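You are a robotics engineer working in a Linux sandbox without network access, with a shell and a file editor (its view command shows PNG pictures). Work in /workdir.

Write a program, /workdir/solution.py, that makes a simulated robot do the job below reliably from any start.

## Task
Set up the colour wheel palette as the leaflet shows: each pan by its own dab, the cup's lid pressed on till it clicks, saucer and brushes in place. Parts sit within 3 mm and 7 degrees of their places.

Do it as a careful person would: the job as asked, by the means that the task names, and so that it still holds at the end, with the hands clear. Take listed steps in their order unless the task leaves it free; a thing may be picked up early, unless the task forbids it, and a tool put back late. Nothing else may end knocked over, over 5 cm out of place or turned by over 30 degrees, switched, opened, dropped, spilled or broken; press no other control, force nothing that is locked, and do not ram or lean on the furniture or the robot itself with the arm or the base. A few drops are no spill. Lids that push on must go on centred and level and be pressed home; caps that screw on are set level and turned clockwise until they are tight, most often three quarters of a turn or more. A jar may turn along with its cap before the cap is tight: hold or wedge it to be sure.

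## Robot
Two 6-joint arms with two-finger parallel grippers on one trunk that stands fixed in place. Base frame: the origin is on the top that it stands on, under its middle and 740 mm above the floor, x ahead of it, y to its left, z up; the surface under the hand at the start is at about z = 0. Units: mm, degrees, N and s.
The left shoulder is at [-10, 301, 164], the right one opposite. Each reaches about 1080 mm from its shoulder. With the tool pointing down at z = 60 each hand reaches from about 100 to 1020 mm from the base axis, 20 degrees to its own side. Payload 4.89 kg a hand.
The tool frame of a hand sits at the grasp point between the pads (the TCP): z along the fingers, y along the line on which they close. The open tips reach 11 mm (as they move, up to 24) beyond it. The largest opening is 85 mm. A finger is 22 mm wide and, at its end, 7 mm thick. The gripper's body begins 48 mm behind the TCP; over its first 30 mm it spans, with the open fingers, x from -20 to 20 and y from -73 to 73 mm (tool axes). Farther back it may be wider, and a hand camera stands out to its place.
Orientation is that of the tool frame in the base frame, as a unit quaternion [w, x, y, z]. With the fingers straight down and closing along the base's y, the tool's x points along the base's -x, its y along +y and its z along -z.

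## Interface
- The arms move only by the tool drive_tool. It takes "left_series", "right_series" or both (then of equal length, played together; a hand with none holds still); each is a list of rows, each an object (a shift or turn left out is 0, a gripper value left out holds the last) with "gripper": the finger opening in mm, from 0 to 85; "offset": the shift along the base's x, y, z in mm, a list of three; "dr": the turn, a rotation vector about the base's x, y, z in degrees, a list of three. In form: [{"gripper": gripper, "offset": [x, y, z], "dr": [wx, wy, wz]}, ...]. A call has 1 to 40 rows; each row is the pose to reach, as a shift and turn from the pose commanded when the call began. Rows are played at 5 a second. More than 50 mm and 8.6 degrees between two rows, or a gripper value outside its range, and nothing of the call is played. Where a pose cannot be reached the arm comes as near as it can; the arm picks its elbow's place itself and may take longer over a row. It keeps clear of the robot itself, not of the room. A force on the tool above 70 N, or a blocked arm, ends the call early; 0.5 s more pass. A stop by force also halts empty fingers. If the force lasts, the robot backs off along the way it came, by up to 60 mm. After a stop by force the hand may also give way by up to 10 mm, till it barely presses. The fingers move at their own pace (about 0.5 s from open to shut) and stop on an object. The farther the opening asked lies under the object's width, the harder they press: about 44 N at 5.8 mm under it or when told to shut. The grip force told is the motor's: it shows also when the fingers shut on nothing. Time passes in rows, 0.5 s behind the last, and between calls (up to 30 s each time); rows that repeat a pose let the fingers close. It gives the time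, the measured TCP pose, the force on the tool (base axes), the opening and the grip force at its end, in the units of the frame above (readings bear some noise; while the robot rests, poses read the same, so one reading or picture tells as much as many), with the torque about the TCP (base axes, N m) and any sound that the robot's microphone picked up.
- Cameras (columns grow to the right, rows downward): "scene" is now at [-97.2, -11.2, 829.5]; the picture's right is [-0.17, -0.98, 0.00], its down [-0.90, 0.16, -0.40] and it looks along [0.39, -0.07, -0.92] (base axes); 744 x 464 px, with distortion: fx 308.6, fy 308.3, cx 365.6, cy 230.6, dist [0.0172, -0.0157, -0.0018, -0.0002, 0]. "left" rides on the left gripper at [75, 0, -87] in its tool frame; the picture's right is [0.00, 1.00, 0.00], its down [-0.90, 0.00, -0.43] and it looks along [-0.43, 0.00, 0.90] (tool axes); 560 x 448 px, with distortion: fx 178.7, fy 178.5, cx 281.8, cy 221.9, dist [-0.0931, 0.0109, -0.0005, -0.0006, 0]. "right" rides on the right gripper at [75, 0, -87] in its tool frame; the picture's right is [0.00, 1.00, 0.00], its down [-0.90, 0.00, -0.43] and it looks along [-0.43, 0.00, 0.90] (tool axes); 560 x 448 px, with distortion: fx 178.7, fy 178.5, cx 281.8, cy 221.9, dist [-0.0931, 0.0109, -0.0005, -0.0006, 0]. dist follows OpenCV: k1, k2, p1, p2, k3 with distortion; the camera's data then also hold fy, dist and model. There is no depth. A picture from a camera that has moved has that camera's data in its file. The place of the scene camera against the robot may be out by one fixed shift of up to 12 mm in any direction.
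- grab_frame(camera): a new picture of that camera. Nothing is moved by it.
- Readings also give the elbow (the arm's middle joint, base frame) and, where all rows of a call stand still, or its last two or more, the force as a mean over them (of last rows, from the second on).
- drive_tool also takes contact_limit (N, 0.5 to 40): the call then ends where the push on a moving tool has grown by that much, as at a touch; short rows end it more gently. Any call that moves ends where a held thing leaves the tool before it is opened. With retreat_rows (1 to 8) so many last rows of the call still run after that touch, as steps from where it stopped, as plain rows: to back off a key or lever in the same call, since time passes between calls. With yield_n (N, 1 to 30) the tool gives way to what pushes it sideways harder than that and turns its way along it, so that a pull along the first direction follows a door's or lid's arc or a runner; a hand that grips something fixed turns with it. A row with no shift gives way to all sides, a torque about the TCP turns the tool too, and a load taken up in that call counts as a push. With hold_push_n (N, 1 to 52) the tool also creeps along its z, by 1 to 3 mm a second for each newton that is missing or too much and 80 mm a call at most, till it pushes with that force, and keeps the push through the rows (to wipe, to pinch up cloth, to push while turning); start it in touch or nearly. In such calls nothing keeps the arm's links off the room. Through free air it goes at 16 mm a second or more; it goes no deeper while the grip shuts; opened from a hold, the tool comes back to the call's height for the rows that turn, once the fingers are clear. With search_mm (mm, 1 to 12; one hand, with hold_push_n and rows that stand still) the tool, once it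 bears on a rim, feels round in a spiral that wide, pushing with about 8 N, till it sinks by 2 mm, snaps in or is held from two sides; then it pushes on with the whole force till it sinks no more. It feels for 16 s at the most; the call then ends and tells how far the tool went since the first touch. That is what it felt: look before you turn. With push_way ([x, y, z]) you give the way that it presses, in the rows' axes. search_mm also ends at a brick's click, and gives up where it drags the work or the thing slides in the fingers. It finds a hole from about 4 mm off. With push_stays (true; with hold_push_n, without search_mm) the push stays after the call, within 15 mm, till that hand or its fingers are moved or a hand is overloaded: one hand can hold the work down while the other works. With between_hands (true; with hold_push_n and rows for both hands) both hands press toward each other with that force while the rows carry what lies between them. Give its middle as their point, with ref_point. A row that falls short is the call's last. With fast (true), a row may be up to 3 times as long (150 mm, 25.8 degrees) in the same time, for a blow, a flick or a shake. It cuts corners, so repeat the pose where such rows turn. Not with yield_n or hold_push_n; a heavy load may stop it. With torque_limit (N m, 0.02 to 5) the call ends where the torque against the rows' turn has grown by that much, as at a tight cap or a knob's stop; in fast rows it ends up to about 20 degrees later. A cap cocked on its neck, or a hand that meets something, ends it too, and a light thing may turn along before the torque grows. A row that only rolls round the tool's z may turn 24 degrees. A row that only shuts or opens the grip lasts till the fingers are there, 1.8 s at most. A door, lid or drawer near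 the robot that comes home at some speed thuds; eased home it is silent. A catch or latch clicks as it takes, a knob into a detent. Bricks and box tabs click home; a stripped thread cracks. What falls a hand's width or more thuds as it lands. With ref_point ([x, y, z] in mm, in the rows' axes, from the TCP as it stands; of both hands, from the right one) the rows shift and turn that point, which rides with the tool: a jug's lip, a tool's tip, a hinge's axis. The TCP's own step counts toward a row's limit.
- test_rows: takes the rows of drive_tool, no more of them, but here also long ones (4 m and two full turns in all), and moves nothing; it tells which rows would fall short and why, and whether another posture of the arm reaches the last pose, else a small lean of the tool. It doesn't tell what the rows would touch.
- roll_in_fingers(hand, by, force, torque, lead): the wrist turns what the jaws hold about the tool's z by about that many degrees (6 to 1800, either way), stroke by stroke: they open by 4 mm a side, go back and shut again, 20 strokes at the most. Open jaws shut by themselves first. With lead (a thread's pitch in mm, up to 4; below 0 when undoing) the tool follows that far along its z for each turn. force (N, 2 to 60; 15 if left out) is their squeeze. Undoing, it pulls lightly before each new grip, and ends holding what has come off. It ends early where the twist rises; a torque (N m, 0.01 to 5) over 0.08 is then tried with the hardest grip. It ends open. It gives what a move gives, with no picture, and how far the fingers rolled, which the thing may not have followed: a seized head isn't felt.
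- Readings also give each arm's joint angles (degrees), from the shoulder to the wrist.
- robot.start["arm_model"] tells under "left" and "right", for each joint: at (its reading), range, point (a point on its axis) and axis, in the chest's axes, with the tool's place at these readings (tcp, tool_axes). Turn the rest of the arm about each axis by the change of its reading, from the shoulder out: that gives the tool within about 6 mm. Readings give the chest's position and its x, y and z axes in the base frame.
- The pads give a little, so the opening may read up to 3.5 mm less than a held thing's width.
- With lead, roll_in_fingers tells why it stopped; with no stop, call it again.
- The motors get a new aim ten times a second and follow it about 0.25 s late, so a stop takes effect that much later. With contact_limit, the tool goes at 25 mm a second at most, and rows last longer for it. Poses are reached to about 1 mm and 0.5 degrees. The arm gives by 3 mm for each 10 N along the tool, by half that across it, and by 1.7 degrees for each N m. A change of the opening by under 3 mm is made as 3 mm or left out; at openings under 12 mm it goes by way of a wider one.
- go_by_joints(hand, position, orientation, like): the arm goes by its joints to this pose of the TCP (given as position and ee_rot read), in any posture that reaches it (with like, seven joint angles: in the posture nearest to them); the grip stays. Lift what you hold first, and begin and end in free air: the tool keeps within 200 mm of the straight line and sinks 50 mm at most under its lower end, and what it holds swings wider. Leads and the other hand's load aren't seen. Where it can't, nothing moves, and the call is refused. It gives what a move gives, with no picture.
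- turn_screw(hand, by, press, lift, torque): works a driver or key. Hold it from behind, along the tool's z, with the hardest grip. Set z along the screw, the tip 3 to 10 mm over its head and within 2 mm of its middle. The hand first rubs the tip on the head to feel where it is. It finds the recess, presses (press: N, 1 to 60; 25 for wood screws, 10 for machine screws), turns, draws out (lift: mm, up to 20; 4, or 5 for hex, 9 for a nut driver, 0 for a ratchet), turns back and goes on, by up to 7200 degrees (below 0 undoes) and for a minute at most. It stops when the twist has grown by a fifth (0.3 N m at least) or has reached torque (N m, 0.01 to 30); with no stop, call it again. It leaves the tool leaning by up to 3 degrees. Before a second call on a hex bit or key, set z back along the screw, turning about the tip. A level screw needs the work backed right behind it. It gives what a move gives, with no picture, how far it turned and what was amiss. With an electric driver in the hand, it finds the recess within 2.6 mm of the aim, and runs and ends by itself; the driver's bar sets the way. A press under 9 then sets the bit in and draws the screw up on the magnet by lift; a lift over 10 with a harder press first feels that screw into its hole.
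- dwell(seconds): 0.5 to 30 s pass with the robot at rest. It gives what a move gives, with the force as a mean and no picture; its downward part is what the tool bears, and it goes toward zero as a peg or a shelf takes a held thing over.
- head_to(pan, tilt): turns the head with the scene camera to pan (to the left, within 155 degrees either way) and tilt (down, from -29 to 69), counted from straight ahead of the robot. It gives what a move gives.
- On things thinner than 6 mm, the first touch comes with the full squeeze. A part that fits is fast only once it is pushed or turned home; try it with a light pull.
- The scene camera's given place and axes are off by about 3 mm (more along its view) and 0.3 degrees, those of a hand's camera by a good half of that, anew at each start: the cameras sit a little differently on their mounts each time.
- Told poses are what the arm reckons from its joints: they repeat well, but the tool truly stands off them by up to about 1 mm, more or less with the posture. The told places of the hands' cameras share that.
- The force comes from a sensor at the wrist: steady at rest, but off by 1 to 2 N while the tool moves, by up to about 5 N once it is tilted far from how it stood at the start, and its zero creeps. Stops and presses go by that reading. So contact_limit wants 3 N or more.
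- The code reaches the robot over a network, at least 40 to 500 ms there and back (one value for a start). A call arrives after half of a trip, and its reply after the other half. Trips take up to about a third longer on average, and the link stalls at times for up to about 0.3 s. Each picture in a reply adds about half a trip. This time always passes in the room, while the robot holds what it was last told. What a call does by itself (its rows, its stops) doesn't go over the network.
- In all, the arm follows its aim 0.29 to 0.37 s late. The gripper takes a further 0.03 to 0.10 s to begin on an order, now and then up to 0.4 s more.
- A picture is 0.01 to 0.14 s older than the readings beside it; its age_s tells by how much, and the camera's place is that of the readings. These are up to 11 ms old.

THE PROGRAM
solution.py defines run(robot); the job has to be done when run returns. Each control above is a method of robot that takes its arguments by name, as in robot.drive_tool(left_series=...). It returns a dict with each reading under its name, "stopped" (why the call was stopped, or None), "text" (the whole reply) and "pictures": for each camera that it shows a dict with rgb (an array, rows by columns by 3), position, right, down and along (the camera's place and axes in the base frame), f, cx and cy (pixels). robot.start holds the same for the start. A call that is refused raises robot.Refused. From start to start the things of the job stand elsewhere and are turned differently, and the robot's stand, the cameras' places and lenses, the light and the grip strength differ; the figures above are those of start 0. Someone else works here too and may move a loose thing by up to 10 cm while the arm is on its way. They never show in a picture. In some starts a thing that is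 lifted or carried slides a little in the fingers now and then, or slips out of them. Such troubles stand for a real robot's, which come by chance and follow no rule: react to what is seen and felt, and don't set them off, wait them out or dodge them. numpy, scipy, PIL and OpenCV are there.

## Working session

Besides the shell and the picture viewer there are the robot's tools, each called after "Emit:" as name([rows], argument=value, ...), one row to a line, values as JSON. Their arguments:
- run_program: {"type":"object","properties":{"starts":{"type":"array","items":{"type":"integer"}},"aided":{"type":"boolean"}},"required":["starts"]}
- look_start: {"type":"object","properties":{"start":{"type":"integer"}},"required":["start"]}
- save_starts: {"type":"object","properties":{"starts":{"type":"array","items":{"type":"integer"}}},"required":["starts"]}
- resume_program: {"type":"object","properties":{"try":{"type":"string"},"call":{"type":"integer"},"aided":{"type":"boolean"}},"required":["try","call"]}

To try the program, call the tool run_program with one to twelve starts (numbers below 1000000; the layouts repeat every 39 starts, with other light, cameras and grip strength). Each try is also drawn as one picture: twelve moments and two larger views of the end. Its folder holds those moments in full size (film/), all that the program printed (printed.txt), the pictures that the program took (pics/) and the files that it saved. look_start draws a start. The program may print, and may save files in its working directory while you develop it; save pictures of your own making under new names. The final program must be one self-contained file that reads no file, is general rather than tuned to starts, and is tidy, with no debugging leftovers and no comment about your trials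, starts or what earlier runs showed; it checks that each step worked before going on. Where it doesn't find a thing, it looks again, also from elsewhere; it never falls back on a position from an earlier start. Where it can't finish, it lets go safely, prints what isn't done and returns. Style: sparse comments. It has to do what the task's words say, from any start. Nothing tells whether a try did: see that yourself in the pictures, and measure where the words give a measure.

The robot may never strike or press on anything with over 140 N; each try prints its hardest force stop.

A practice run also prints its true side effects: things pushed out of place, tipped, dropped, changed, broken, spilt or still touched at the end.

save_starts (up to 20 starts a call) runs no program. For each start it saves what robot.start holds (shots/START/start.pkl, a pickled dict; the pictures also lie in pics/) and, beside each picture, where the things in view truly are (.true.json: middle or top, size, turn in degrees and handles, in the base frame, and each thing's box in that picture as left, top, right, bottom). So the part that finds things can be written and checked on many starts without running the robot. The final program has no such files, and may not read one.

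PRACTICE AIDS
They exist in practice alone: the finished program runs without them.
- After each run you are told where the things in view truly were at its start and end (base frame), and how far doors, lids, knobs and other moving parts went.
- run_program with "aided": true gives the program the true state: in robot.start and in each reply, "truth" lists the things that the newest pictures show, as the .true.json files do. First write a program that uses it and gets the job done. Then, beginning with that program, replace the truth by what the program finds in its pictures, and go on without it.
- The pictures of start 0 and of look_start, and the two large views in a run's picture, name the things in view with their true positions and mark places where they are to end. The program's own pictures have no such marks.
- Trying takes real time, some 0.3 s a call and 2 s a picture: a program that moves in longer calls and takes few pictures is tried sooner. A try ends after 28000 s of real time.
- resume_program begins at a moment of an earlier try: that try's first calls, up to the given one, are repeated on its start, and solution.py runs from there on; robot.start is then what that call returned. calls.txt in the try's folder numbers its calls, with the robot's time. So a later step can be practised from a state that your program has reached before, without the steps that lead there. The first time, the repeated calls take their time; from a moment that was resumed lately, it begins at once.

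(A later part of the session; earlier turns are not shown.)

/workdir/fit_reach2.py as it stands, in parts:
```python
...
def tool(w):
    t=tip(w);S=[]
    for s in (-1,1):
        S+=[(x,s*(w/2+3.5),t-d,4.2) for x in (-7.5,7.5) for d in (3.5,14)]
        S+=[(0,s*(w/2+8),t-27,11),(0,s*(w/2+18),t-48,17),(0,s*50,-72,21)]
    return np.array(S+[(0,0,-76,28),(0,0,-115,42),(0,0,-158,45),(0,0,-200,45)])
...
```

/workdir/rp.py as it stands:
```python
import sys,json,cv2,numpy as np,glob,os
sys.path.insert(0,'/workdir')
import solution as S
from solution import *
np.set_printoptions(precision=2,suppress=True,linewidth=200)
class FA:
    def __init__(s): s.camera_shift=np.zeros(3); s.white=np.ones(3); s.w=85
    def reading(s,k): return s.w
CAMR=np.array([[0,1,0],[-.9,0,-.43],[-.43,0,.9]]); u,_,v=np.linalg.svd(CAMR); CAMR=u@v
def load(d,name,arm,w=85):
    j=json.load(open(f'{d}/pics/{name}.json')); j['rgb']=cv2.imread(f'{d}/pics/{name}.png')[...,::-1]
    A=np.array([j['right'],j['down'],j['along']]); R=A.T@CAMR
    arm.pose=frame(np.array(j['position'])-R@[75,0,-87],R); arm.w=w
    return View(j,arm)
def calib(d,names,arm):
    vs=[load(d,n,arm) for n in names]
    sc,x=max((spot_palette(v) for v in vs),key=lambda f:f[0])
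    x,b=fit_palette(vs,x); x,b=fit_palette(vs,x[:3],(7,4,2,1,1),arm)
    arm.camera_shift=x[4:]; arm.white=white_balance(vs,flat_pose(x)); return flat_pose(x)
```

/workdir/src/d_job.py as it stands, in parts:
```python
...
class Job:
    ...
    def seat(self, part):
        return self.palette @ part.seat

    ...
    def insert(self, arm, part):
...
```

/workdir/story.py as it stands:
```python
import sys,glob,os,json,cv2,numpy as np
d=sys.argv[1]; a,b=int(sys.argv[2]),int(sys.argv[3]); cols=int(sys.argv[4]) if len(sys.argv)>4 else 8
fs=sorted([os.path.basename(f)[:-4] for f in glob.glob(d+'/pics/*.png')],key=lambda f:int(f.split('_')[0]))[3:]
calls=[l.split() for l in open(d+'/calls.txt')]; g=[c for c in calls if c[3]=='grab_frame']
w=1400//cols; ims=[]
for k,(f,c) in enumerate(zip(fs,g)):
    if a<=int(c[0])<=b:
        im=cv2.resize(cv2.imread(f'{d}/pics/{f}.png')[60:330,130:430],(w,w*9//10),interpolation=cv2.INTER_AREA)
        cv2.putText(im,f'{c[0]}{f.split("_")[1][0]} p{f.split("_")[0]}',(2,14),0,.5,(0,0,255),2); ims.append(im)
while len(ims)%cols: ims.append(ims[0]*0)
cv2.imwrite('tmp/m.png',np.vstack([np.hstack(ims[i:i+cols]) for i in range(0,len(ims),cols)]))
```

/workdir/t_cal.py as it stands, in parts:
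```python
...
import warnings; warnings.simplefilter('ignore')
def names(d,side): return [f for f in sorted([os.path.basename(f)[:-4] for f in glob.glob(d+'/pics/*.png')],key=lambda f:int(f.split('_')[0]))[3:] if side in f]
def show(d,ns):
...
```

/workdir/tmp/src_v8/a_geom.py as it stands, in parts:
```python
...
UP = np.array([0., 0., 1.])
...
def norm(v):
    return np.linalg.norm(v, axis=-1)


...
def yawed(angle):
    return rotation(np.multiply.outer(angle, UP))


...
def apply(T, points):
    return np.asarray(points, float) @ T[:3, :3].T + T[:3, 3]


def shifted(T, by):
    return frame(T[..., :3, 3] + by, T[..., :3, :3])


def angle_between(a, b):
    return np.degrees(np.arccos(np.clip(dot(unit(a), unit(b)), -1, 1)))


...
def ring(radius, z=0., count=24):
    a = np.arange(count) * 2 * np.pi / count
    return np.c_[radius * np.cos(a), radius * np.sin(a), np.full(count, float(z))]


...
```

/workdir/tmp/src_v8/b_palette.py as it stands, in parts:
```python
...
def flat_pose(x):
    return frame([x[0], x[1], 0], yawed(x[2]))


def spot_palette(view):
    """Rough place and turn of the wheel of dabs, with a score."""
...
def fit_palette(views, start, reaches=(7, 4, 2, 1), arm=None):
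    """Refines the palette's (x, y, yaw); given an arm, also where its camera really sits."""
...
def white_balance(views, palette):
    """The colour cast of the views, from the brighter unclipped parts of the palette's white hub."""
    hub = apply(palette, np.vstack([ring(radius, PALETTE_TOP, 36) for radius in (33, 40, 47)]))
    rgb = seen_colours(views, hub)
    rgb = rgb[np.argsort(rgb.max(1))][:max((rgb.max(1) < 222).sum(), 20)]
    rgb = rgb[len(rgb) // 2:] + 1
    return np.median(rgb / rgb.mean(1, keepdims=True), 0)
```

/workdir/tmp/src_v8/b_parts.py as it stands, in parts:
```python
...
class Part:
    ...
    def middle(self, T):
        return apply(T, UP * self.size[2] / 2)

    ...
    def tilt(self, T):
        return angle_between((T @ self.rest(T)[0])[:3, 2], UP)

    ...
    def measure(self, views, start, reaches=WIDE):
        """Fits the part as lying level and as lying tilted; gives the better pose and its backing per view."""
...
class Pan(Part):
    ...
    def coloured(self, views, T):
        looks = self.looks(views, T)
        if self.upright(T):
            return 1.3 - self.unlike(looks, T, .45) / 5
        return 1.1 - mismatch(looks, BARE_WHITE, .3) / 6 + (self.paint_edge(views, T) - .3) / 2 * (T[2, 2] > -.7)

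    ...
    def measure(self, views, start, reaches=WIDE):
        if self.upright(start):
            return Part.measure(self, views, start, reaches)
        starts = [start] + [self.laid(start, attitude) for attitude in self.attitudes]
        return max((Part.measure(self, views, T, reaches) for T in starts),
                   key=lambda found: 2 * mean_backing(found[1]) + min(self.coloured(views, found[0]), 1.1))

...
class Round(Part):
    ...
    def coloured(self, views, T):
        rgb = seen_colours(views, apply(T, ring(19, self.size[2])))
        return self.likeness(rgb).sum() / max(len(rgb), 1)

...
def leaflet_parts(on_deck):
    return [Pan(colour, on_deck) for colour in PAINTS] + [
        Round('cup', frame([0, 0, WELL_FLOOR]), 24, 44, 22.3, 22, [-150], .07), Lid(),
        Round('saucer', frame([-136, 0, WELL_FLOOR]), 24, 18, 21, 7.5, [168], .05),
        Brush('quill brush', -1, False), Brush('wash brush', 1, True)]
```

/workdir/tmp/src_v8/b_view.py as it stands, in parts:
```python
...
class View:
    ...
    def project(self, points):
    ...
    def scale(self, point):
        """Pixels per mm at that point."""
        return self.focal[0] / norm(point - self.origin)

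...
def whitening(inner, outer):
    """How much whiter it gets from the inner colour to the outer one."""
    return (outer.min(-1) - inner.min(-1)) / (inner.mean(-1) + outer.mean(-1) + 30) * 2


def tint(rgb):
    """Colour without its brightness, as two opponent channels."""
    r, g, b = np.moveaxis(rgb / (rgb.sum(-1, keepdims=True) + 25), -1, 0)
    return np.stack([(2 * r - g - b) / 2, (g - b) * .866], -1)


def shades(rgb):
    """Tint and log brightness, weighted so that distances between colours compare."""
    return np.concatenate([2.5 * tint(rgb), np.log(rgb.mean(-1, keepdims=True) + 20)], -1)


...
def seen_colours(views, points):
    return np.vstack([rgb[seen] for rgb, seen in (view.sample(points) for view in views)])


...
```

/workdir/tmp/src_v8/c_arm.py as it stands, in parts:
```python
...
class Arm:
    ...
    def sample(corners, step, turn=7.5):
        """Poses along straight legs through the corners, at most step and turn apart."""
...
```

```bash
cd /workdir && sed -n '/def awkward/,/^class Pan/p' src/b_parts.py | head -80; awk '$2>600 && $2<1100' runs/064_start27324/calls.txt | head -5; head -3 runs/064_start27324/calls.txt; grep grab_frame runs/064_start27324/calls.txt | awk '{print $1,$2}' | tr '\n' ';' | cut -c1-3000
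```

```text
    def awkward(self, T):
        """The cost of being put down in that attitude."""
        tilt = angle_between(T[:3, 2], UP)
        return tilt / 6 if tilt < 28 else 10 + self.tilt(T) / 3 + tilt / 15

    def spot_fallen(self, views, area, ground):
        return []

    def recognised(self, views, T, seat):
        """Whether the thing seen at the pose T, in or by the part's seat, has the part's colour."""
        return self.coloured(views, T) > .5

    def contour(self, view, T):
        return silhouette(view, T, self.solid)

    def fit(self, views, start, reaches, prior):
        """The pose near start that fits the views, and the outline's backing in each view."""
        pivot, spin = self.solid.mean(0), start[:3, 2] * self.radius

        def outline(view, x):
            points, normals = self.contour(view, moved(start, x, pivot))

            def pixels(x):
                return view.project(apply(moved(start, x, pivot), points)) + (x[6] - .4) * normals

            return pixels, normals, view.scale(apply(start, pivot))

        x, backing = fit_edges(views, outline, np.zeros(7), [crisp(self.slope([v], start)) for v in views], reaches,
                               lambda x: np.r_[prior(moved(start, x, pivot)), x[6] * 3, x[3:6] @ spin])
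        return moved(start, x, pivot), backing

    def measure(self, views, start, reaches=WIDE):
        """Fits the part as lying level and as lying tilted; gives the better pose and its backing per view."""
        axis, height, results = self.rest(start)[0][:3, 2], self.middle(start)[2], []
        level_bonus, play = self.level_bonus if self.upright(start) else .1, 8 if len(views) > 1 else 1
        for T, freedom, bonus in ((self.levelled(start), .01, level_bonus), (start, .7, 0)):
            T, backing = self.fit(views, T, reaches,
                                  lambda T: np.r_[(self.middle(T)[2] - height) / play, T[:2, :3] @ axis / freedom])
            results.append((np.mean(np.concatenate([[0]] + backing)) + bonus, T, backing))
        _, T, backing = max(results, key=lambda result: result[0])
        return T, np.array([b.mean() if len(b) > 8 else np.nan for b in backing])


class Pan(Part):
    def awkward(self, T):
        return abs(angle_between(T[:3, 2], UP) - 90) / 3

    def hidden(self, T):
        """How much of the foot is inside a holder."""
        return 22 * (self.upright(T) and T[2, 3] < 20)

    def holder(self):
        return [block(self.pose[:3, 3], 29, 12)] if self.upright(self.pose) else []

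    def blocks(self):
        return super().blocks() + self.holder()

    def handle(self, rgb):
        """Grows with a colour's likeness to this brush's handle."""
        return tint(rgb) @ np.float32([3, -3]) if self.red else -np.log(rgb.max(-1) + 15)

    def slope(self, views, T):
        return lambda inner, outer: self.handle(inner) - self.handle(outer)

    def contour(self, view, T):
        """The flanks of the handle and the fronts of its ends."""
        front = unit(apply(inverse(T), view.origin) * [1, 1, 0])
        side, foot = np.cross(UP, front), self.hidden(T)
        pairs = [(5.4 * s * side + z * UP, s * side) for s in (-1, 1) for z in np.linspace(foot + 12, 86, 14)]
        pairs += [(5 * front * (z > 0) + s * side + z * UP, way * UP)
                  for z, way in ((foot, -1), (92, 1)) for s in (-1.5, 0, 1.5)]
        points, outward = np.array(pairs).transpose(1, 0, 2)
        return points, unit(view.project(apply(T, points + outward)) - view.project(apply(T, points)))

    def evidence(self, views, feet, axis=UP):
        """For each of the feet, how well slanting views show the handle with its ferrule, and a holder round it."""
        total, count, foot = 0, 0, 22 * (axis[2] > .65)
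        for view in views:
            ray = view.origin - feet - 100 * axis
            side = unit(np.cross(axis, ray))
395 606.2 s drive_tool
396 607.5 s drive_tool
397 609.4 s drive_tool
398 609.5 s grab_frame
399 609.7 s test_rows
1 0.3 s test_rows
2 3.7 s drive_tool
3 3.8 s test_rows
5 6.2;8 9.5;11 13.3;14 17.2;18 25.5;21 29.3;24 32.5;27 36.2;30 40.0;34 48.3;37 76.3;44 90.8;53 100.6;60 112.5;63 114.7;70 131.1;76 143.5;86 157.8;93 183.8;96 185.9;101 193.2;106 197.2;110 205.6;113 208.6;116 212.5;119 216.3;123 224.1;126 238.5;131 242.4;135 244.3;143 252.8;150 268.7;153 271.0;158 278.8;163 284.1;171 294.2;176 301.8;179 304.2;184 313.0;189 318.7;195 327.6;200 331.4;208 340.2;214 349.9;217 352.2;222 361.8;227 366.8;231 368.3;239 378.3;246 392.0;249 395.0;254 401.5;259 405.8;267 415.7;274 430.9;277 434.0;283 444.0;288 448.5;296 459.1;303 468.9;306 471.2;311 478.3;316 483.4;324 492.1;329 499.8;332 502.8;337 510.9;342 516.1;350 524.8;357 541.2;360 543.5;363 547.0;368 558.4;374 570.3;379 581.0;383 582.9;391 591.8;398 609.5;401 611.8;404 614.2;407 616.2;408 616.4;411 618.2;414 621.4;417 624.5;421 627.0;429 634.9;434 642.0;437 645.1;442 656.2;447 661.1;455 671.8;461 681.5;464 685.5;470 695.6;475 699.1;483 708.6;488 716.3;491 719.4;494 722.7;498 725.2;507 736.0;519 757.0;522 759.1;527 766.2;532 772.2;536 774.1;544 783.1;549 790.8;552 793.1;555 797.7;560 801.0;569 815.5;575 829.8;578 834.4;581 839.0;586 842.2;594 855.2;600 869.1;603 873.8;607 881.7;610 885.5;613 889.4;616 891.9;617 892.0;620 894.1;626 904.3;627 904.5;630 906.3;633 908.1;638 914.6;639 914.8;642 916.6;645 918.4;650 924.8;651 924.9;654 926.7;657 928.5;661 938.4;666 948.2;669 951.1;672 954.9;675 958.7;679 966.5;682 969.9;685 972.7;688 975.7;691 979.4;694 983.2;698 990.8;701 995.4;704 999.0;707 1002.9;710 1006.5;714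 1014.3;717 1018.8;720 1023.2;723 1026.3;726 1028.4;729 1032.0;732 1035.8;736 1043.6;739 1046.5;742 1049.3;745 1053.1;749 1058.1;752 1061.1;755 1065.0;758 1068.6;762 1076.5;765 1080.2;769 1085.2;772 1088.3;775 1091.9;778 1095.6;782 1103.4;785 1108.0;788 1111.6;791 1115.3;794 1119.1;798 1126.9;801 1131.4;804 1135.8;807 1139.1;810 1141.3;813 1145.0;816 1148.8;820 1156.5;823 1159.4;826 1162.2;829 1166.0;833 1171.0;836 1174.0;839 1177.9;842 1181.5;846 1189.2;849 1192.6;853 1197.9;856 1200.9;859 1204.8;862 1208.6;866 1216.5;869 1221.1;872 1224.7;875 1228.6;878 1232.2;882 1240.0;885 1244.4;888 1248.9;891 1252.2;894 1254.3;897 1258.0;900 1261.6;904 1269.2;907 1272.1;910 1275.1;913 1278.9;918 1283.0;922 1285.3;926 1290.9;929 1294.8;932 1298.6;938 1309.2;939 1309.3;942 1311.2;945 1313.5;946 1313.7;949 1315.5;952 1317.8;953 1317.9;956 1319.8;961 1326.0;962 1326.2;965 1328.0;968 1332.0;971 1335.1;974 1338.9;977 1342.6;981 1350.2;984 1353.9;989 1357.9;993 1363.2;996 1366.0;999 1369.9;1002 1373.7;1006 1381.5;1009 1386.2;1012 1389.9;1015 1393.5;1018 1397.3;1022 1405.0;1025 1409.4;1028 1413.8;1031 1417.1;1034 1419.3;1037 1423.2;1040 1426.9;1044 1434.7;1047 1437.5;1050 1440.3;1053 1444.1;1057 1449.0;1060 1452.1;1063 1456.1;1066 1459.8;1070 1467.4;1073 1471.1;1077 1476.1;1080 1479.0;1083 1482.6;1086 1486.2;1090 1493.8;1093 1498.5;1096 1502.1;1099 1506.0;1102 1509.8;1106 1517.8;1109 1522.2;1112 1526.7;1115 1529.9;1118 1531.9;1121 1535.6;1124 1539.2;1128 1546.8;1131 1549.9;1134 1552.7;
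```

```bash
cd /workdir && python3 story.py runs/064_start27324 470 800 8
```

```text
(no output)
```

View /workdir/tmp/m.png

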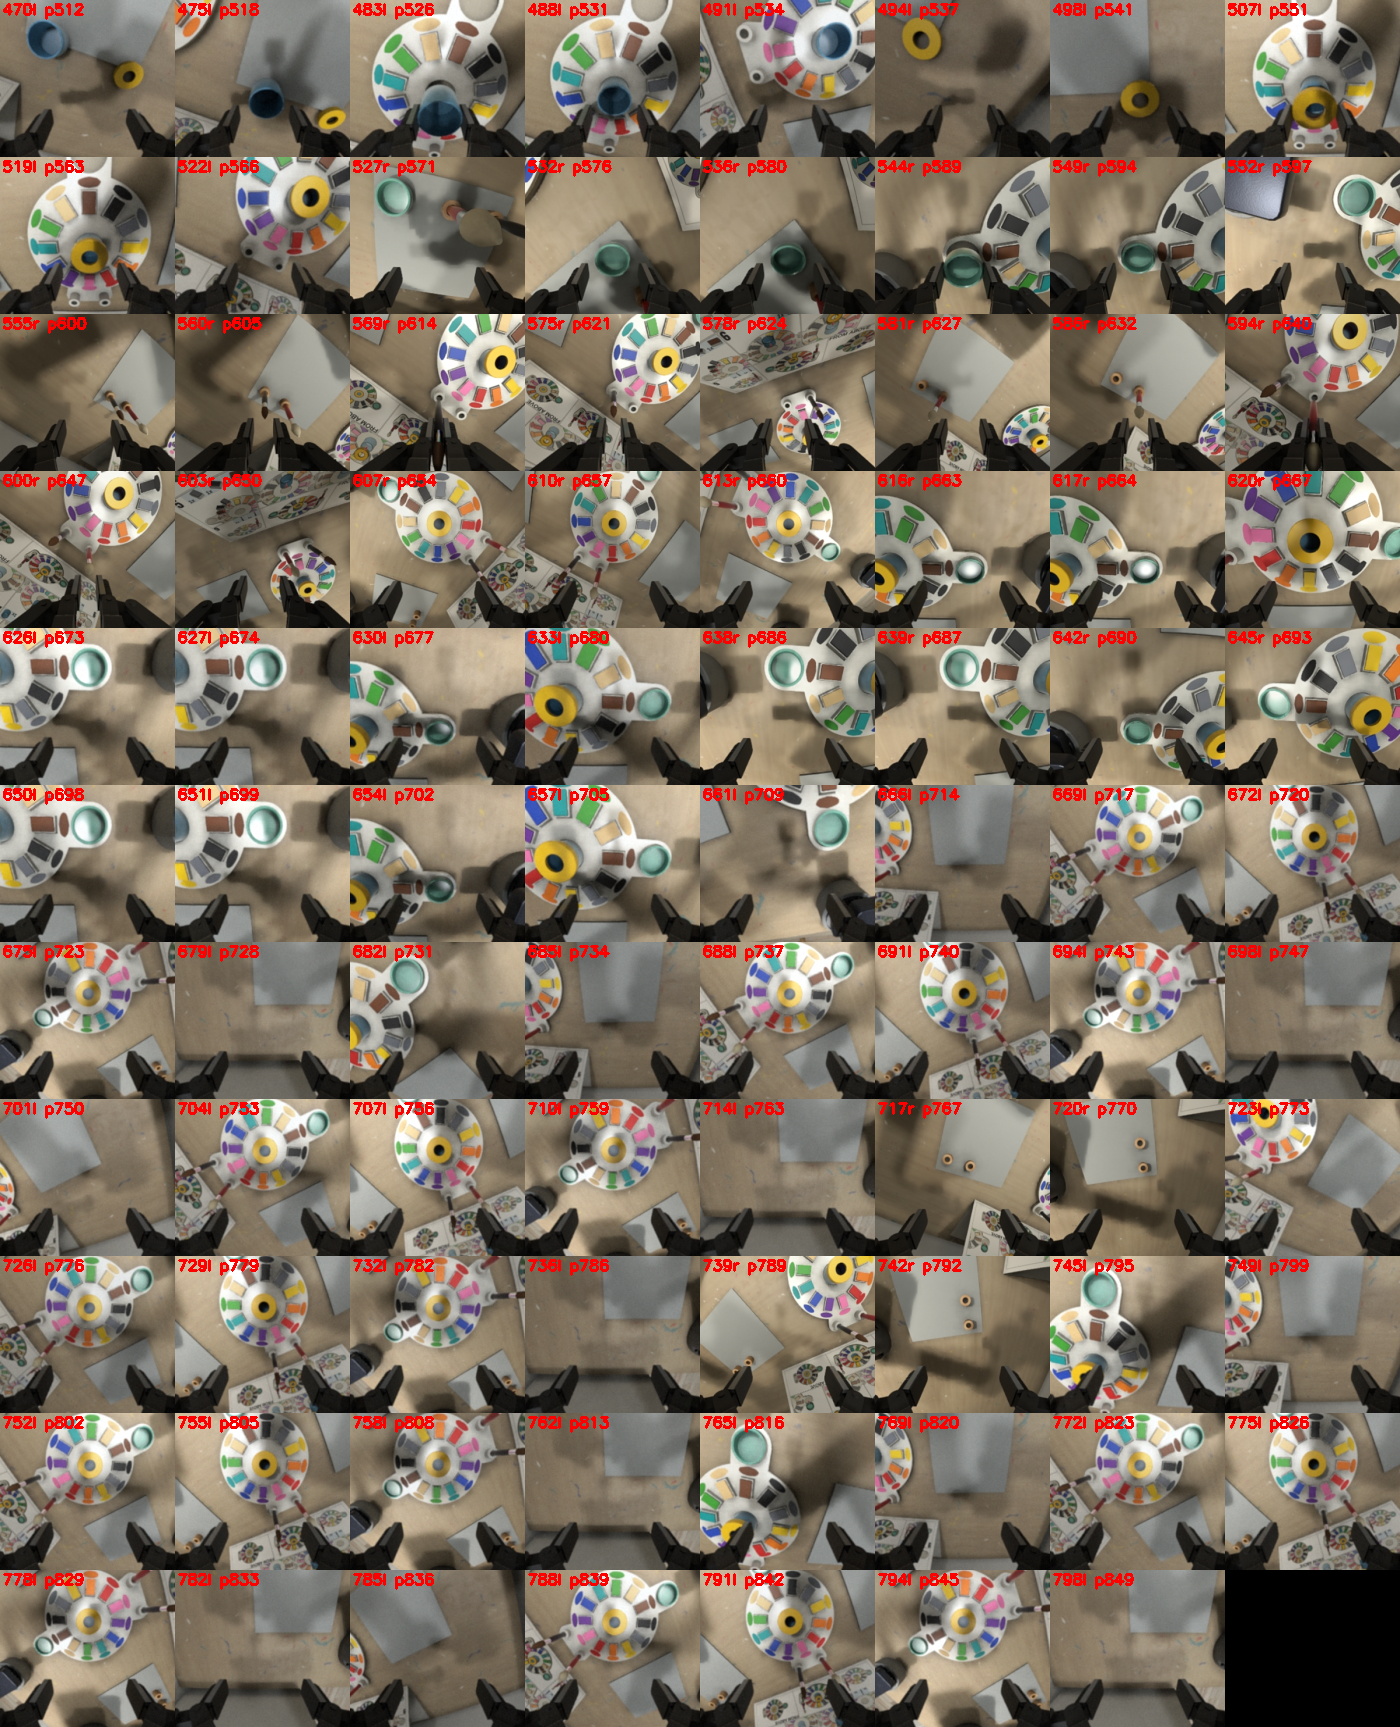

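```bash
cd /workdir && ls runs/064_start27324/pics/*.png | xargs -n1 basename | sort -n | head -16 | tr '\n' ' '; cat > tmp/r324.py <<'E'
import sys; sys.path.insert(0,'/workdir')
from rp import *
d='runs/064_start27324'
fs=sorted([os.path.basename(f)[:-4] for f in glob.glob(d+'/pics/*.png')],key=lambda f:int(f.split('_')[0]))
name={int(f.split('_')[0]):f for f in fs if not f.startswith('000')}
L,R=FA(),FA()
calib(d,[f for f in fs[3:] if 'left' in f][1:4],L); calib(d,[f for f in fs[3:] if 'right' in f][1:4],R)
print(L.camera_shift,L.white,R.camera_shift,R.white)
sau=[p for p in leaflet_parts(lambda p:True) if p.name=='saucer'][0]
def V(n,w=85): return load(d,name[n],L if 'left' in name[n] else R,w)
for group in ([594,597],[654,657,660],[664,667],[674,677],[674,677,680],[687,690],[687,690,693],[699,702],[699,702,705],[709],[717,720,723]):
    vs=[V(n) for n in group]
    x,b=fit_palette(vs,[282.5,9.4,-3]); seat=flat_pose(x)@sau.seat
    T,bk=sau.measure(vs,seat)
    print(group,x[:3],'%.2f'%b.mean(),'off',sau.middle(T)-sau.middle(seat),'tilt %.1f'%sau.tilt(T),'back',bk,'col %.2f'%sau.coloured(vs,T),[round(float(sau.coloured([v],seat)),2) for v in vs])
tiles=[]
for n in (597,654,660,664,667,674,677,680,687,690,693,709):
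    v=V(n); x,b=fit_palette([v],[282.5,9.4,-3]); seat=flat_pose(x if b.mean()>.42 else [282.5,9.4,-3])@sau.seat
    c=v.project(apply(seat,UP*18)); s=v.scale(seat[:3,3]); k=280/(80*s)
    M=np.array([[k,0,140-k*c[0]],[0,k,140-k*c[1]]])
    im=cv2.warpAffine(cv2.imread(f'{d}/pics/{name[n]}.png'),M,(280,280),flags=cv2.INTER_CUBIC)
    for r,col in ((21,(0,0,255)),(24,(255,0,0))):
        for p in v.project(apply(seat,ring(r,18,24))): cv2.circle(im,tuple(int(a) for a in M@np.r_[p,1]),1,col,-1)
    cv2.putText(im,str(n),(3,15),0,.5,(0,0,255),2); tiles.append(im)
cv2.imwrite('tmp/m.png',np.vstack([np.hstack(tiles[i:i+4]) for i in range(0,12,4)]))
E
python3 tmp/r324.py
```

```text
000_left.png 000_right.png 000_scene.png 006_left.png 009_left.png 013_left.png 016_left.png 021_left.png 025_right.png 028_right.png 032_right.png 035_right.png 040_right.png 044_right.png 053_right.png 064_right.png [-2.42 -0.8   2.55] [1.02 1.01 0.97] [-1.21  0.22  0.77] [1.03 1.02 0.96]
[594, 597] [283.21   7.7   -3.02] 0.53 off [ 0.34  0.08 -0.28] tilt 0.2 back [0.63 0.59] col 0.99 [1.0, 0.98]
[654, 657, 660] [282.82   8.    -3.12] 0.77 off [0.6  0.04 0.46] tilt 7.8 back [0.51 0.55 0.58] col 0.78 [0.65, 0.76, 0.92]
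[664, 667] [282.89   8.41  -3.14] 0.65 off [ 0.68  0.01 -0.54] tilt 3.1 back [0.4  0.74] col 0.79 [0.57, 1.0]
[674, 677] [284.12   9.15  -2.95] 0.55 off [ 2.27 -1.76  3.11] tilt 10.8 back [0.26 0.51] col 0.79 [0.68, 0.76]
[674, 677, 680] [284.12   9.24  -2.93] 0.58 off [ 2.79 -0.92  2.6 ] tilt 0.1 back [0.23 0.31 0.41] col 0.86 [0.68, 0.76, 0.99]
[687, 690] [283.23   7.83  -3.08] 0.60 off [ 2.05 -0.5   1.54] tilt 8.1 back [0.41 0.36] col 0.93 [0.72, 1.0]
[687, 690, 693] [283.08   7.82  -3.07] 0.61 off [2.57 1.13 1.47] tilt 0.1 back [0.37 0.4  0.41] col 0.90 [0.72, 1.0, 0.75]
[699, 702] [284.06   9.24  -2.91] 0.57 off [2.52 0.55 2.78] tilt 0.1 back [0.38 0.25] col 0.85 [0.69, 0.77]
[699, 702, 705] [284.04   9.2   -2.94] 0.58 off [ 2.93 -1.    2.64] tilt 0.1 back [0.25 0.3  0.42] col 0.86 [0.69, 0.77, 0.99]
[709] [283.94   8.9   -3.16] 0.61 off [ 0.81 -0.19  0.09] tilt 0.1 back [0.5] col 1.00 [1.0]
[717, 720, 723] [284.06   8.9   -2.92] 0.69 off [ 0.66 -0.03  0.3 ] tilt 11.9 back [0.49 0.43 0.5 ] col 0.74 [0.87, 0.68, 0.71]
```

View /workdir/tmp/m.png

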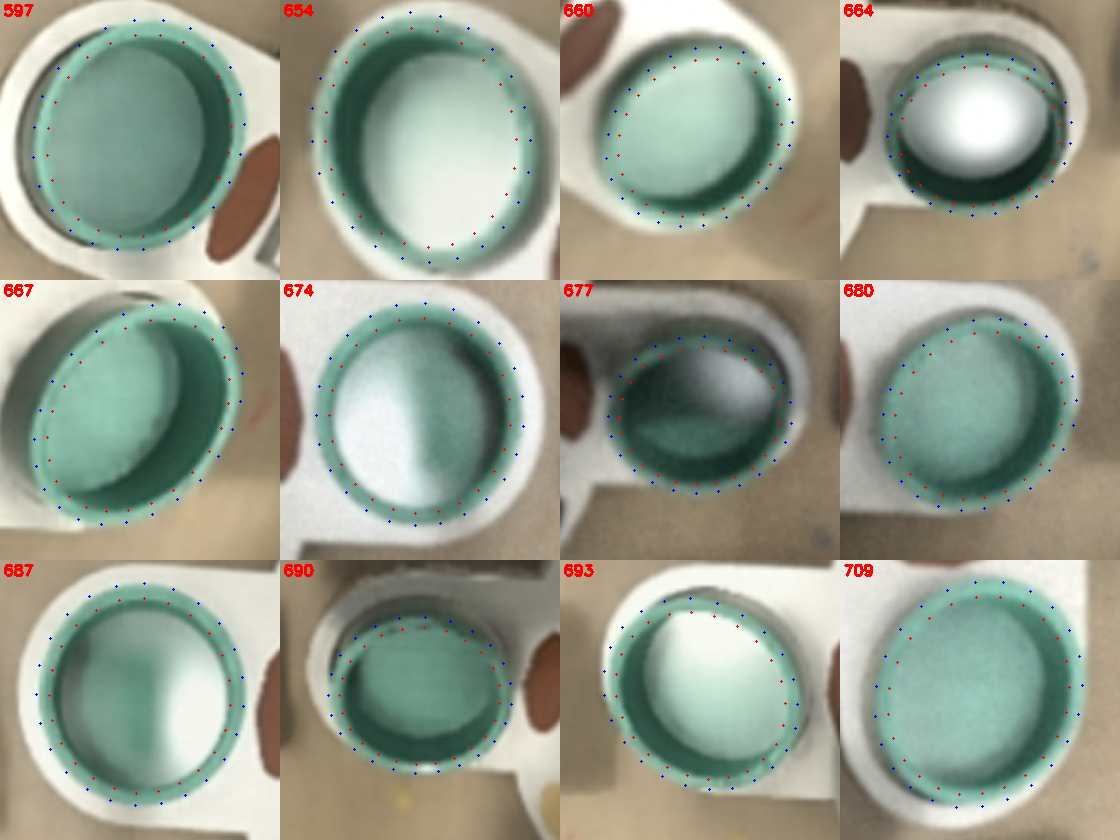

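```bash
cd /workdir && nproc && free -g | head -2 && ls -d runs/05[5-9]_* runs/06*_* | wc -l && cat > tmp/mk_sau.py <<'E'
import sys,pickle; sys.path.insert(0,'/workdir')
import os; os.environ['OMP_NUM_THREADS']='1'
from rp import *
from multiprocessing import Pool
cv2.setNumThreads(1)
def one(d):
    try:
        fs=sorted([os.path.basename(f)[:-4] for f in glob.glob(d+'/pics/*.png')],key=lambda f:int(f.split('_')[0]))[3:]
        arms={'left':FA(),'right':FA()}
        for s,a in arms.items():
            vs=[load(d,n,a) for n in [f for f in fs if s in f][1:4]]
            sc,x=max((spot_palette(v) for v in vs),key=lambda f:f[0])
            x,b=fit_palette(vs,x,(12,9,7,4,2,1,1),a)
            if b.mean()<.55: return None
            a.camera_shift=x[4:]; a.white=white_balance(vs,flat_pose(x))
        out=[]; last=None
        for f in fs[::-1][:45]:
            s=f.split('_')[1]
            if s not in arms: continue
            v=load(d,f,arms[s])
            if last is None:
                sc,x=spot_palette(v)
                if sc<.6: continue
            else: x=last
            x,b=fit_palette([v],x)
            ok=len(b)>50 and b.mean()>.45
            if ok: last=x[:3]
            out.append((f,x[:3] if ok else None,last))
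        return d,{s:(a.camera_shift,a.white) for s,a in arms.items()},out[::-1]
    except Exception as e:
        print(d,e)
ds=sorted(glob.glob('runs/05[5-9]_*')+glob.glob('runs/06*_*'))
with Pool(os.cpu_count()) as p: r=[x for x in p.map(one,ds,1) if x]
pickle.dump(r,open('tmp/sau.pkl','wb')); print(len(r))
E
time python3 tmp/mk_sau.py
```

```text
2
               total        used        free      shared  buff/cache   available
Mem:               3           0           3           0           0           3
66
runs/055_start11707 max() iterable argument is empty
runs/057_start11700 max() iterable argument is empty
runs/056_start11706 max() iterable argument is empty
63
real	1m11.444s
user	2m6.398s
sys	0m2.616s
```

```bash
cd /workdir && cat > tmp/ev_sau.py <<'E'
import sys,pickle,itertools; sys.path.insert(0,'/workdir')
import os; os.environ['OMP_NUM_THREADS']='1'
from rp import *
from multiprocessing import Pool
cv2.setNumThreads(1)
H=yawed(168)[:2,0]
def mk(k,kind):
    def slope(self,views,T):
        if kind=='old': return whitening
        def rate(inner,outer):
            w=whitening(inner,outer)
            g=(tint(outer)-tint(inner))@H
            if kind=='max': return np.maximum(w,k*g)
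            if kind=='glare':
                white=np.clip((inner.min(-1)-150)/50,0,1)
                return np.maximum(w,k*g*white)
            if kind=='glare2':
                white=np.clip((inner.min(-1)-150)/50,0,1)*np.clip((outer.max(-1)/(inner.max(-1)+1)-.6)/.2,0,1)
                return np.maximum(w,k*g*white)
            if kind=='rim':
                rgb=seen_colours(views,apply(T,ring(22.5,18,36)))
                own=shades(np.median(rgb,0)) if len(rgb) else np.zeros(3)
                a,b=norm(shades(inner)-own),norm(shades(outer)-own)
                return k*(a-b)/(1+(b/.3)**2)
        return rate
    return slope
KINDS=[(0,'old'),(3,'max'),(4,'glare'),(4,'glare2'),(1,'rim')] if len(sys.argv)<2 else eval(sys.argv[1])
def one(r):
    d,cal,pics=r
    arms={s:FA() for s in cal}
    for s in cal: arms[s].camera_shift,arms[s].white=cal[s]
    sau=[p for p in leaflet_parts(lambda p:True) if p.name=='saucer'][0]
    good=[]
    for f,x,last in pics:
        v=load(d,f,arms[f.split('_')[1]]); seat=flat_pose(last)@sau.seat
        if x is not None and v.sample(apply(seat,ring(24,18)))[1].mean()>.9 and norm(v.origin-seat[:3,3])<420 and v.tool[2,3]>45:
            good.append((f,v,x,sau.coloured([v],seat)))
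    while good and good[0][3]<.6: good.pop(0)
    rows=[]
    for a,b in zip(good,good[1:]):
        if a[1].arm is not b[1].arm or angle_between(a[1].origin-seat[:3,3],b[1].origin-seat[:3,3])<20: continue
        vs=[a[1],b[1]]; x,_=fit_palette(vs,b[2]); st=flat_pose(x)@sau.seat; res=[]
        for k,kind in KINDS:
            type(sau).slope=mk(k,kind)
            T,bk=sau.measure(vs,st); o=sau.middle(T)-sau.middle(st)
            res.append([*o,sau.tilt(T),np.nanmean(bk),np.nanmax(bk)])
        rows.append((d,a[0],b[0],max(norm(v.origin-st[:3,3]) for v in vs),np.array(res)))
    return rows
R=pickle.load(open('tmp/sau.pkl','rb'))
with Pool(2) as p: rows=sum(p.map(one,R,1),[])
pickle.dump(rows,open('tmp/sau_rows.pkl','wb'))
A=np.array([r[4] for r in rows]); D=np.array([r[3] for r in rows])
for nm,m in (('near',D<260),('far',D>=260)):
    print(nm,m.sum())
    for i,k in enumerate(KINDS):
        x,y,z,t,b,bm=A[m,i].T
        bad=(t>11)|(z+t/5>3.1)|(np.sqrt(x*x+y*y+np.maximum(z,-z/2)**2)>2.8)|(bm<.33)
        print(k,'bad %d'%bad.sum(),'xy p50 %.2f p95 %.2f'%tuple(np.percentile(np.hypot(x,y),[50,95])),'z mean %.2f sd %.2f'%(z.mean(),z.std()),'tilt p95 %.1f'%np.percentile(t,95),'back p5 %.2f p50 %.2f'%tuple(np.percentile(b,[5,50])))
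E
time python3 tmp/ev_sau.py
```

```text
near 98
(0, 'old') bad 14 xy p50 0.77 p95 3.87 z mean 0.26 sd 1.35 tilt p95 15.5 back p5 0.37 p50 0.59
(3, 'max') bad 18 xy p50 0.82 p95 4.24 z mean 0.55 sd 1.63 tilt p95 5.8 back p5 0.40 p50 0.61
(4, 'glare') bad 16 xy p50 0.78 p95 4.09 z mean 0.43 sd 1.51 tilt p95 16.1 back p5 0.38 p50 0.59
(4, 'glare2') bad 16 xy p50 0.78 p95 3.91 z mean 0.38 sd 1.41 tilt p95 16.4 back p5 0.35 p50 0.59
(1, 'rim') bad 2 xy p50 0.80 p95 1.33 z mean 0.10 sd 0.74 tilt p95 4.0 back p5 0.50 p50 0.61
far 120
(0, 'old') bad 24 xy p50 0.80 p95 7.85 z mean 1.76 sd 5.34 tilt p95 20.7 back p5 0.37 p50 0.67
(3, 'max') bad 19 xy p50 0.73 p95 7.84 z mean 1.35 sd 4.87 tilt p95 18.7 back p5 0.40 p50 0.69
(4, 'glare') bad 17 xy p50 0.73 p95 7.85 z mean 1.32 sd 4.98 tilt p95 16.0 back p5 0.39 p50 0.67
(4, 'glare2') bad 17 xy p50 0.75 p95 7.47 z mean 1.34 sd 5.00 tilt p95 15.9 back p5 0.39 p50 0.67
(1, 'rim') bad 2 xy p50 0.72 p95 1.62 z mean -0.43 sd 1.23 tilt p95 5.0 back p5 0.57 p50 0.69
real	1m23.483s
user	2m39.781s
sys	0m2.239s
```

```bash
cd /workdir && python3 - <<'E'
s=open('tmp/ev_sau.py').read()
s=s.replace("""        return rate
    return slope""","""        if kind.startswith('top'):
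            rgb=seen_colours(views,apply(T,np.vstack([ring(r,18,36) for r in (18,20.3,22.5,24.8,27)])))
            rgb=np.vstack([rgb,[140,200,170]]).astype(np.float32)
            own=shades(np.median(rgb[np.argsort(rgb[:,0]-rgb[:,1])[:len(rgb)//8+1]],0))
            def rate(inner,outer):
                a,b=norm(shades(inner)-own),norm(shades(outer)-own)
                r=k*(a-b)/(1+(b/.3)**2)
                return r if kind=='top' else np.maximum(r,whitening(inner,outer)*.5) if kind=='topw' else k*(a-b)/(1+(b/.2)**2)
        return rate
    return slope""")
s=s.replace("T,bk=sau.measure(vs,st);","T,bk=sau.measure(vs,shifted(st,by));").replace("res=[]\n","res=[]; rng=np.random.default_rng(int(a[0].split('_')[0])); by=OFF*np.r_[yawed(rng.uniform(0,360))[:2,0],rng.uniform(-.7,.7)]\n")
s=s.replace("def one(r):","OFF=float(sys.argv[2]) if len(sys.argv)>2 else 0\ndef one(r):")
open('tmp/ev_sau.py','w').write(s)
E
for o in 0 5; do echo OFF $o; python3 tmp/ev_sau.py "[(0,'old'),(1,'rim'),(1,'top'),(1,'topw'),(1,'top2')]" $o; done
```

```text
OFF 0
near 98
(0, 'old') bad 14 xy p50 0.77 p95 3.87 z mean 0.26 sd 1.35 tilt p95 15.5 back p5 0.37 p50 0.59
(1, 'rim') bad 2 xy p50 0.80 p95 1.33 z mean 0.10 sd 0.74 tilt p95 4.0 back p5 0.50 p50 0.61
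(1, 'top') bad 0 xy p50 0.83 p95 1.42 z mean 0.00 sd 0.79 tilt p95 3.7 back p5 0.53 p50 0.61
(1, 'topw') bad 4 xy p50 0.83 p95 1.62 z mean 0.02 sd 1.10 tilt p95 3.2 back p5 0.52 p50 0.61
(1, 'top2') bad 0 xy p50 0.82 p95 1.47 z mean 0.08 sd 0.79 tilt p95 3.8 back p5 0.48 p50 0.58
far 120
(0, 'old') bad 24 xy p50 0.80 p95 7.85 z mean 1.76 sd 5.34 tilt p95 20.7 back p5 0.37 p50 0.67
(1, 'rim') bad 2 xy p50 0.72 p95 1.62 z mean -0.43 sd 1.23 tilt p95 5.0 back p5 0.57 p50 0.69
(1, 'top') bad 3 xy p50 0.82 p95 1.90 z mean -0.52 sd 1.38 tilt p95 6.2 back p5 0.56 p50 0.66
(1, 'topw') bad 1 xy p50 0.82 p95 1.79 z mean -0.55 sd 1.27 tilt p95 6.4 back p5 0.56 p50 0.68
(1, 'top2') bad 2 xy p50 0.81 p95 1.86 z mean -0.38 sd 1.32 tilt p95 6.4 back p5 0.54 p50 0.64
OFF 5
near 98
(0, 'old') bad 21 xy p50 0.86 p95 4.07 z mean 0.45 sd 1.70 tilt p95 22.1 back p5 0.34 p50 0.59
(1, 'rim') bad 18 xy p50 0.87 p95 3.02 z mean 0.12 sd 1.50 tilt p95 12.0 back p5 0.35 p50 0.49
(1, 'top') bad 3 xy p50 0.80 p95 1.50 z mean 0.09 sd 0.91 tilt p95 3.2 back p5 0.49 p50 0.61
(1, 'topw') bad 5 xy p50 0.79 p95 1.74 z mean 0.08 sd 1.09 tilt p95 3.6 back p5 0.47 p50 0.61
(1, 'top2') bad 3 xy p50 0.80 p95 1.52 z mean 0.15 sd 0.81 tilt p95 3.6 back p5 0.47 p50 0.59
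far 120
(0, 'old') bad 50 xy p50 1.13 p95 10.07 z mean 2.43 sd 5.74 tilt p95 21.4 back p5 0.31 p50 0.60
(1, 'rim') bad 38 xy p50 1.10 p95 5.54 z mean -0.52 sd 3.23 tilt p95 18.2 back p5 0.34 p50 0.55
(1, 'top') bad 14 xy p50 0.84 p95 5.78 z mean 0.25 sd 3.32 tilt p95 9.6 back p5 0.38 p50 0.66
(1, 'topw') bad 24 xy p50 0.86 p95 8.44 z mean 1.23 sd 4.82 tilt p95 17.0 back p5 0.32 p50 0.66
(1, 'top2') bad 10 xy p50 0.85 p95 3.51 z mean 0.10 sd 3.25 tilt p95 8.4 back p5 0.43 p50 0.64
```

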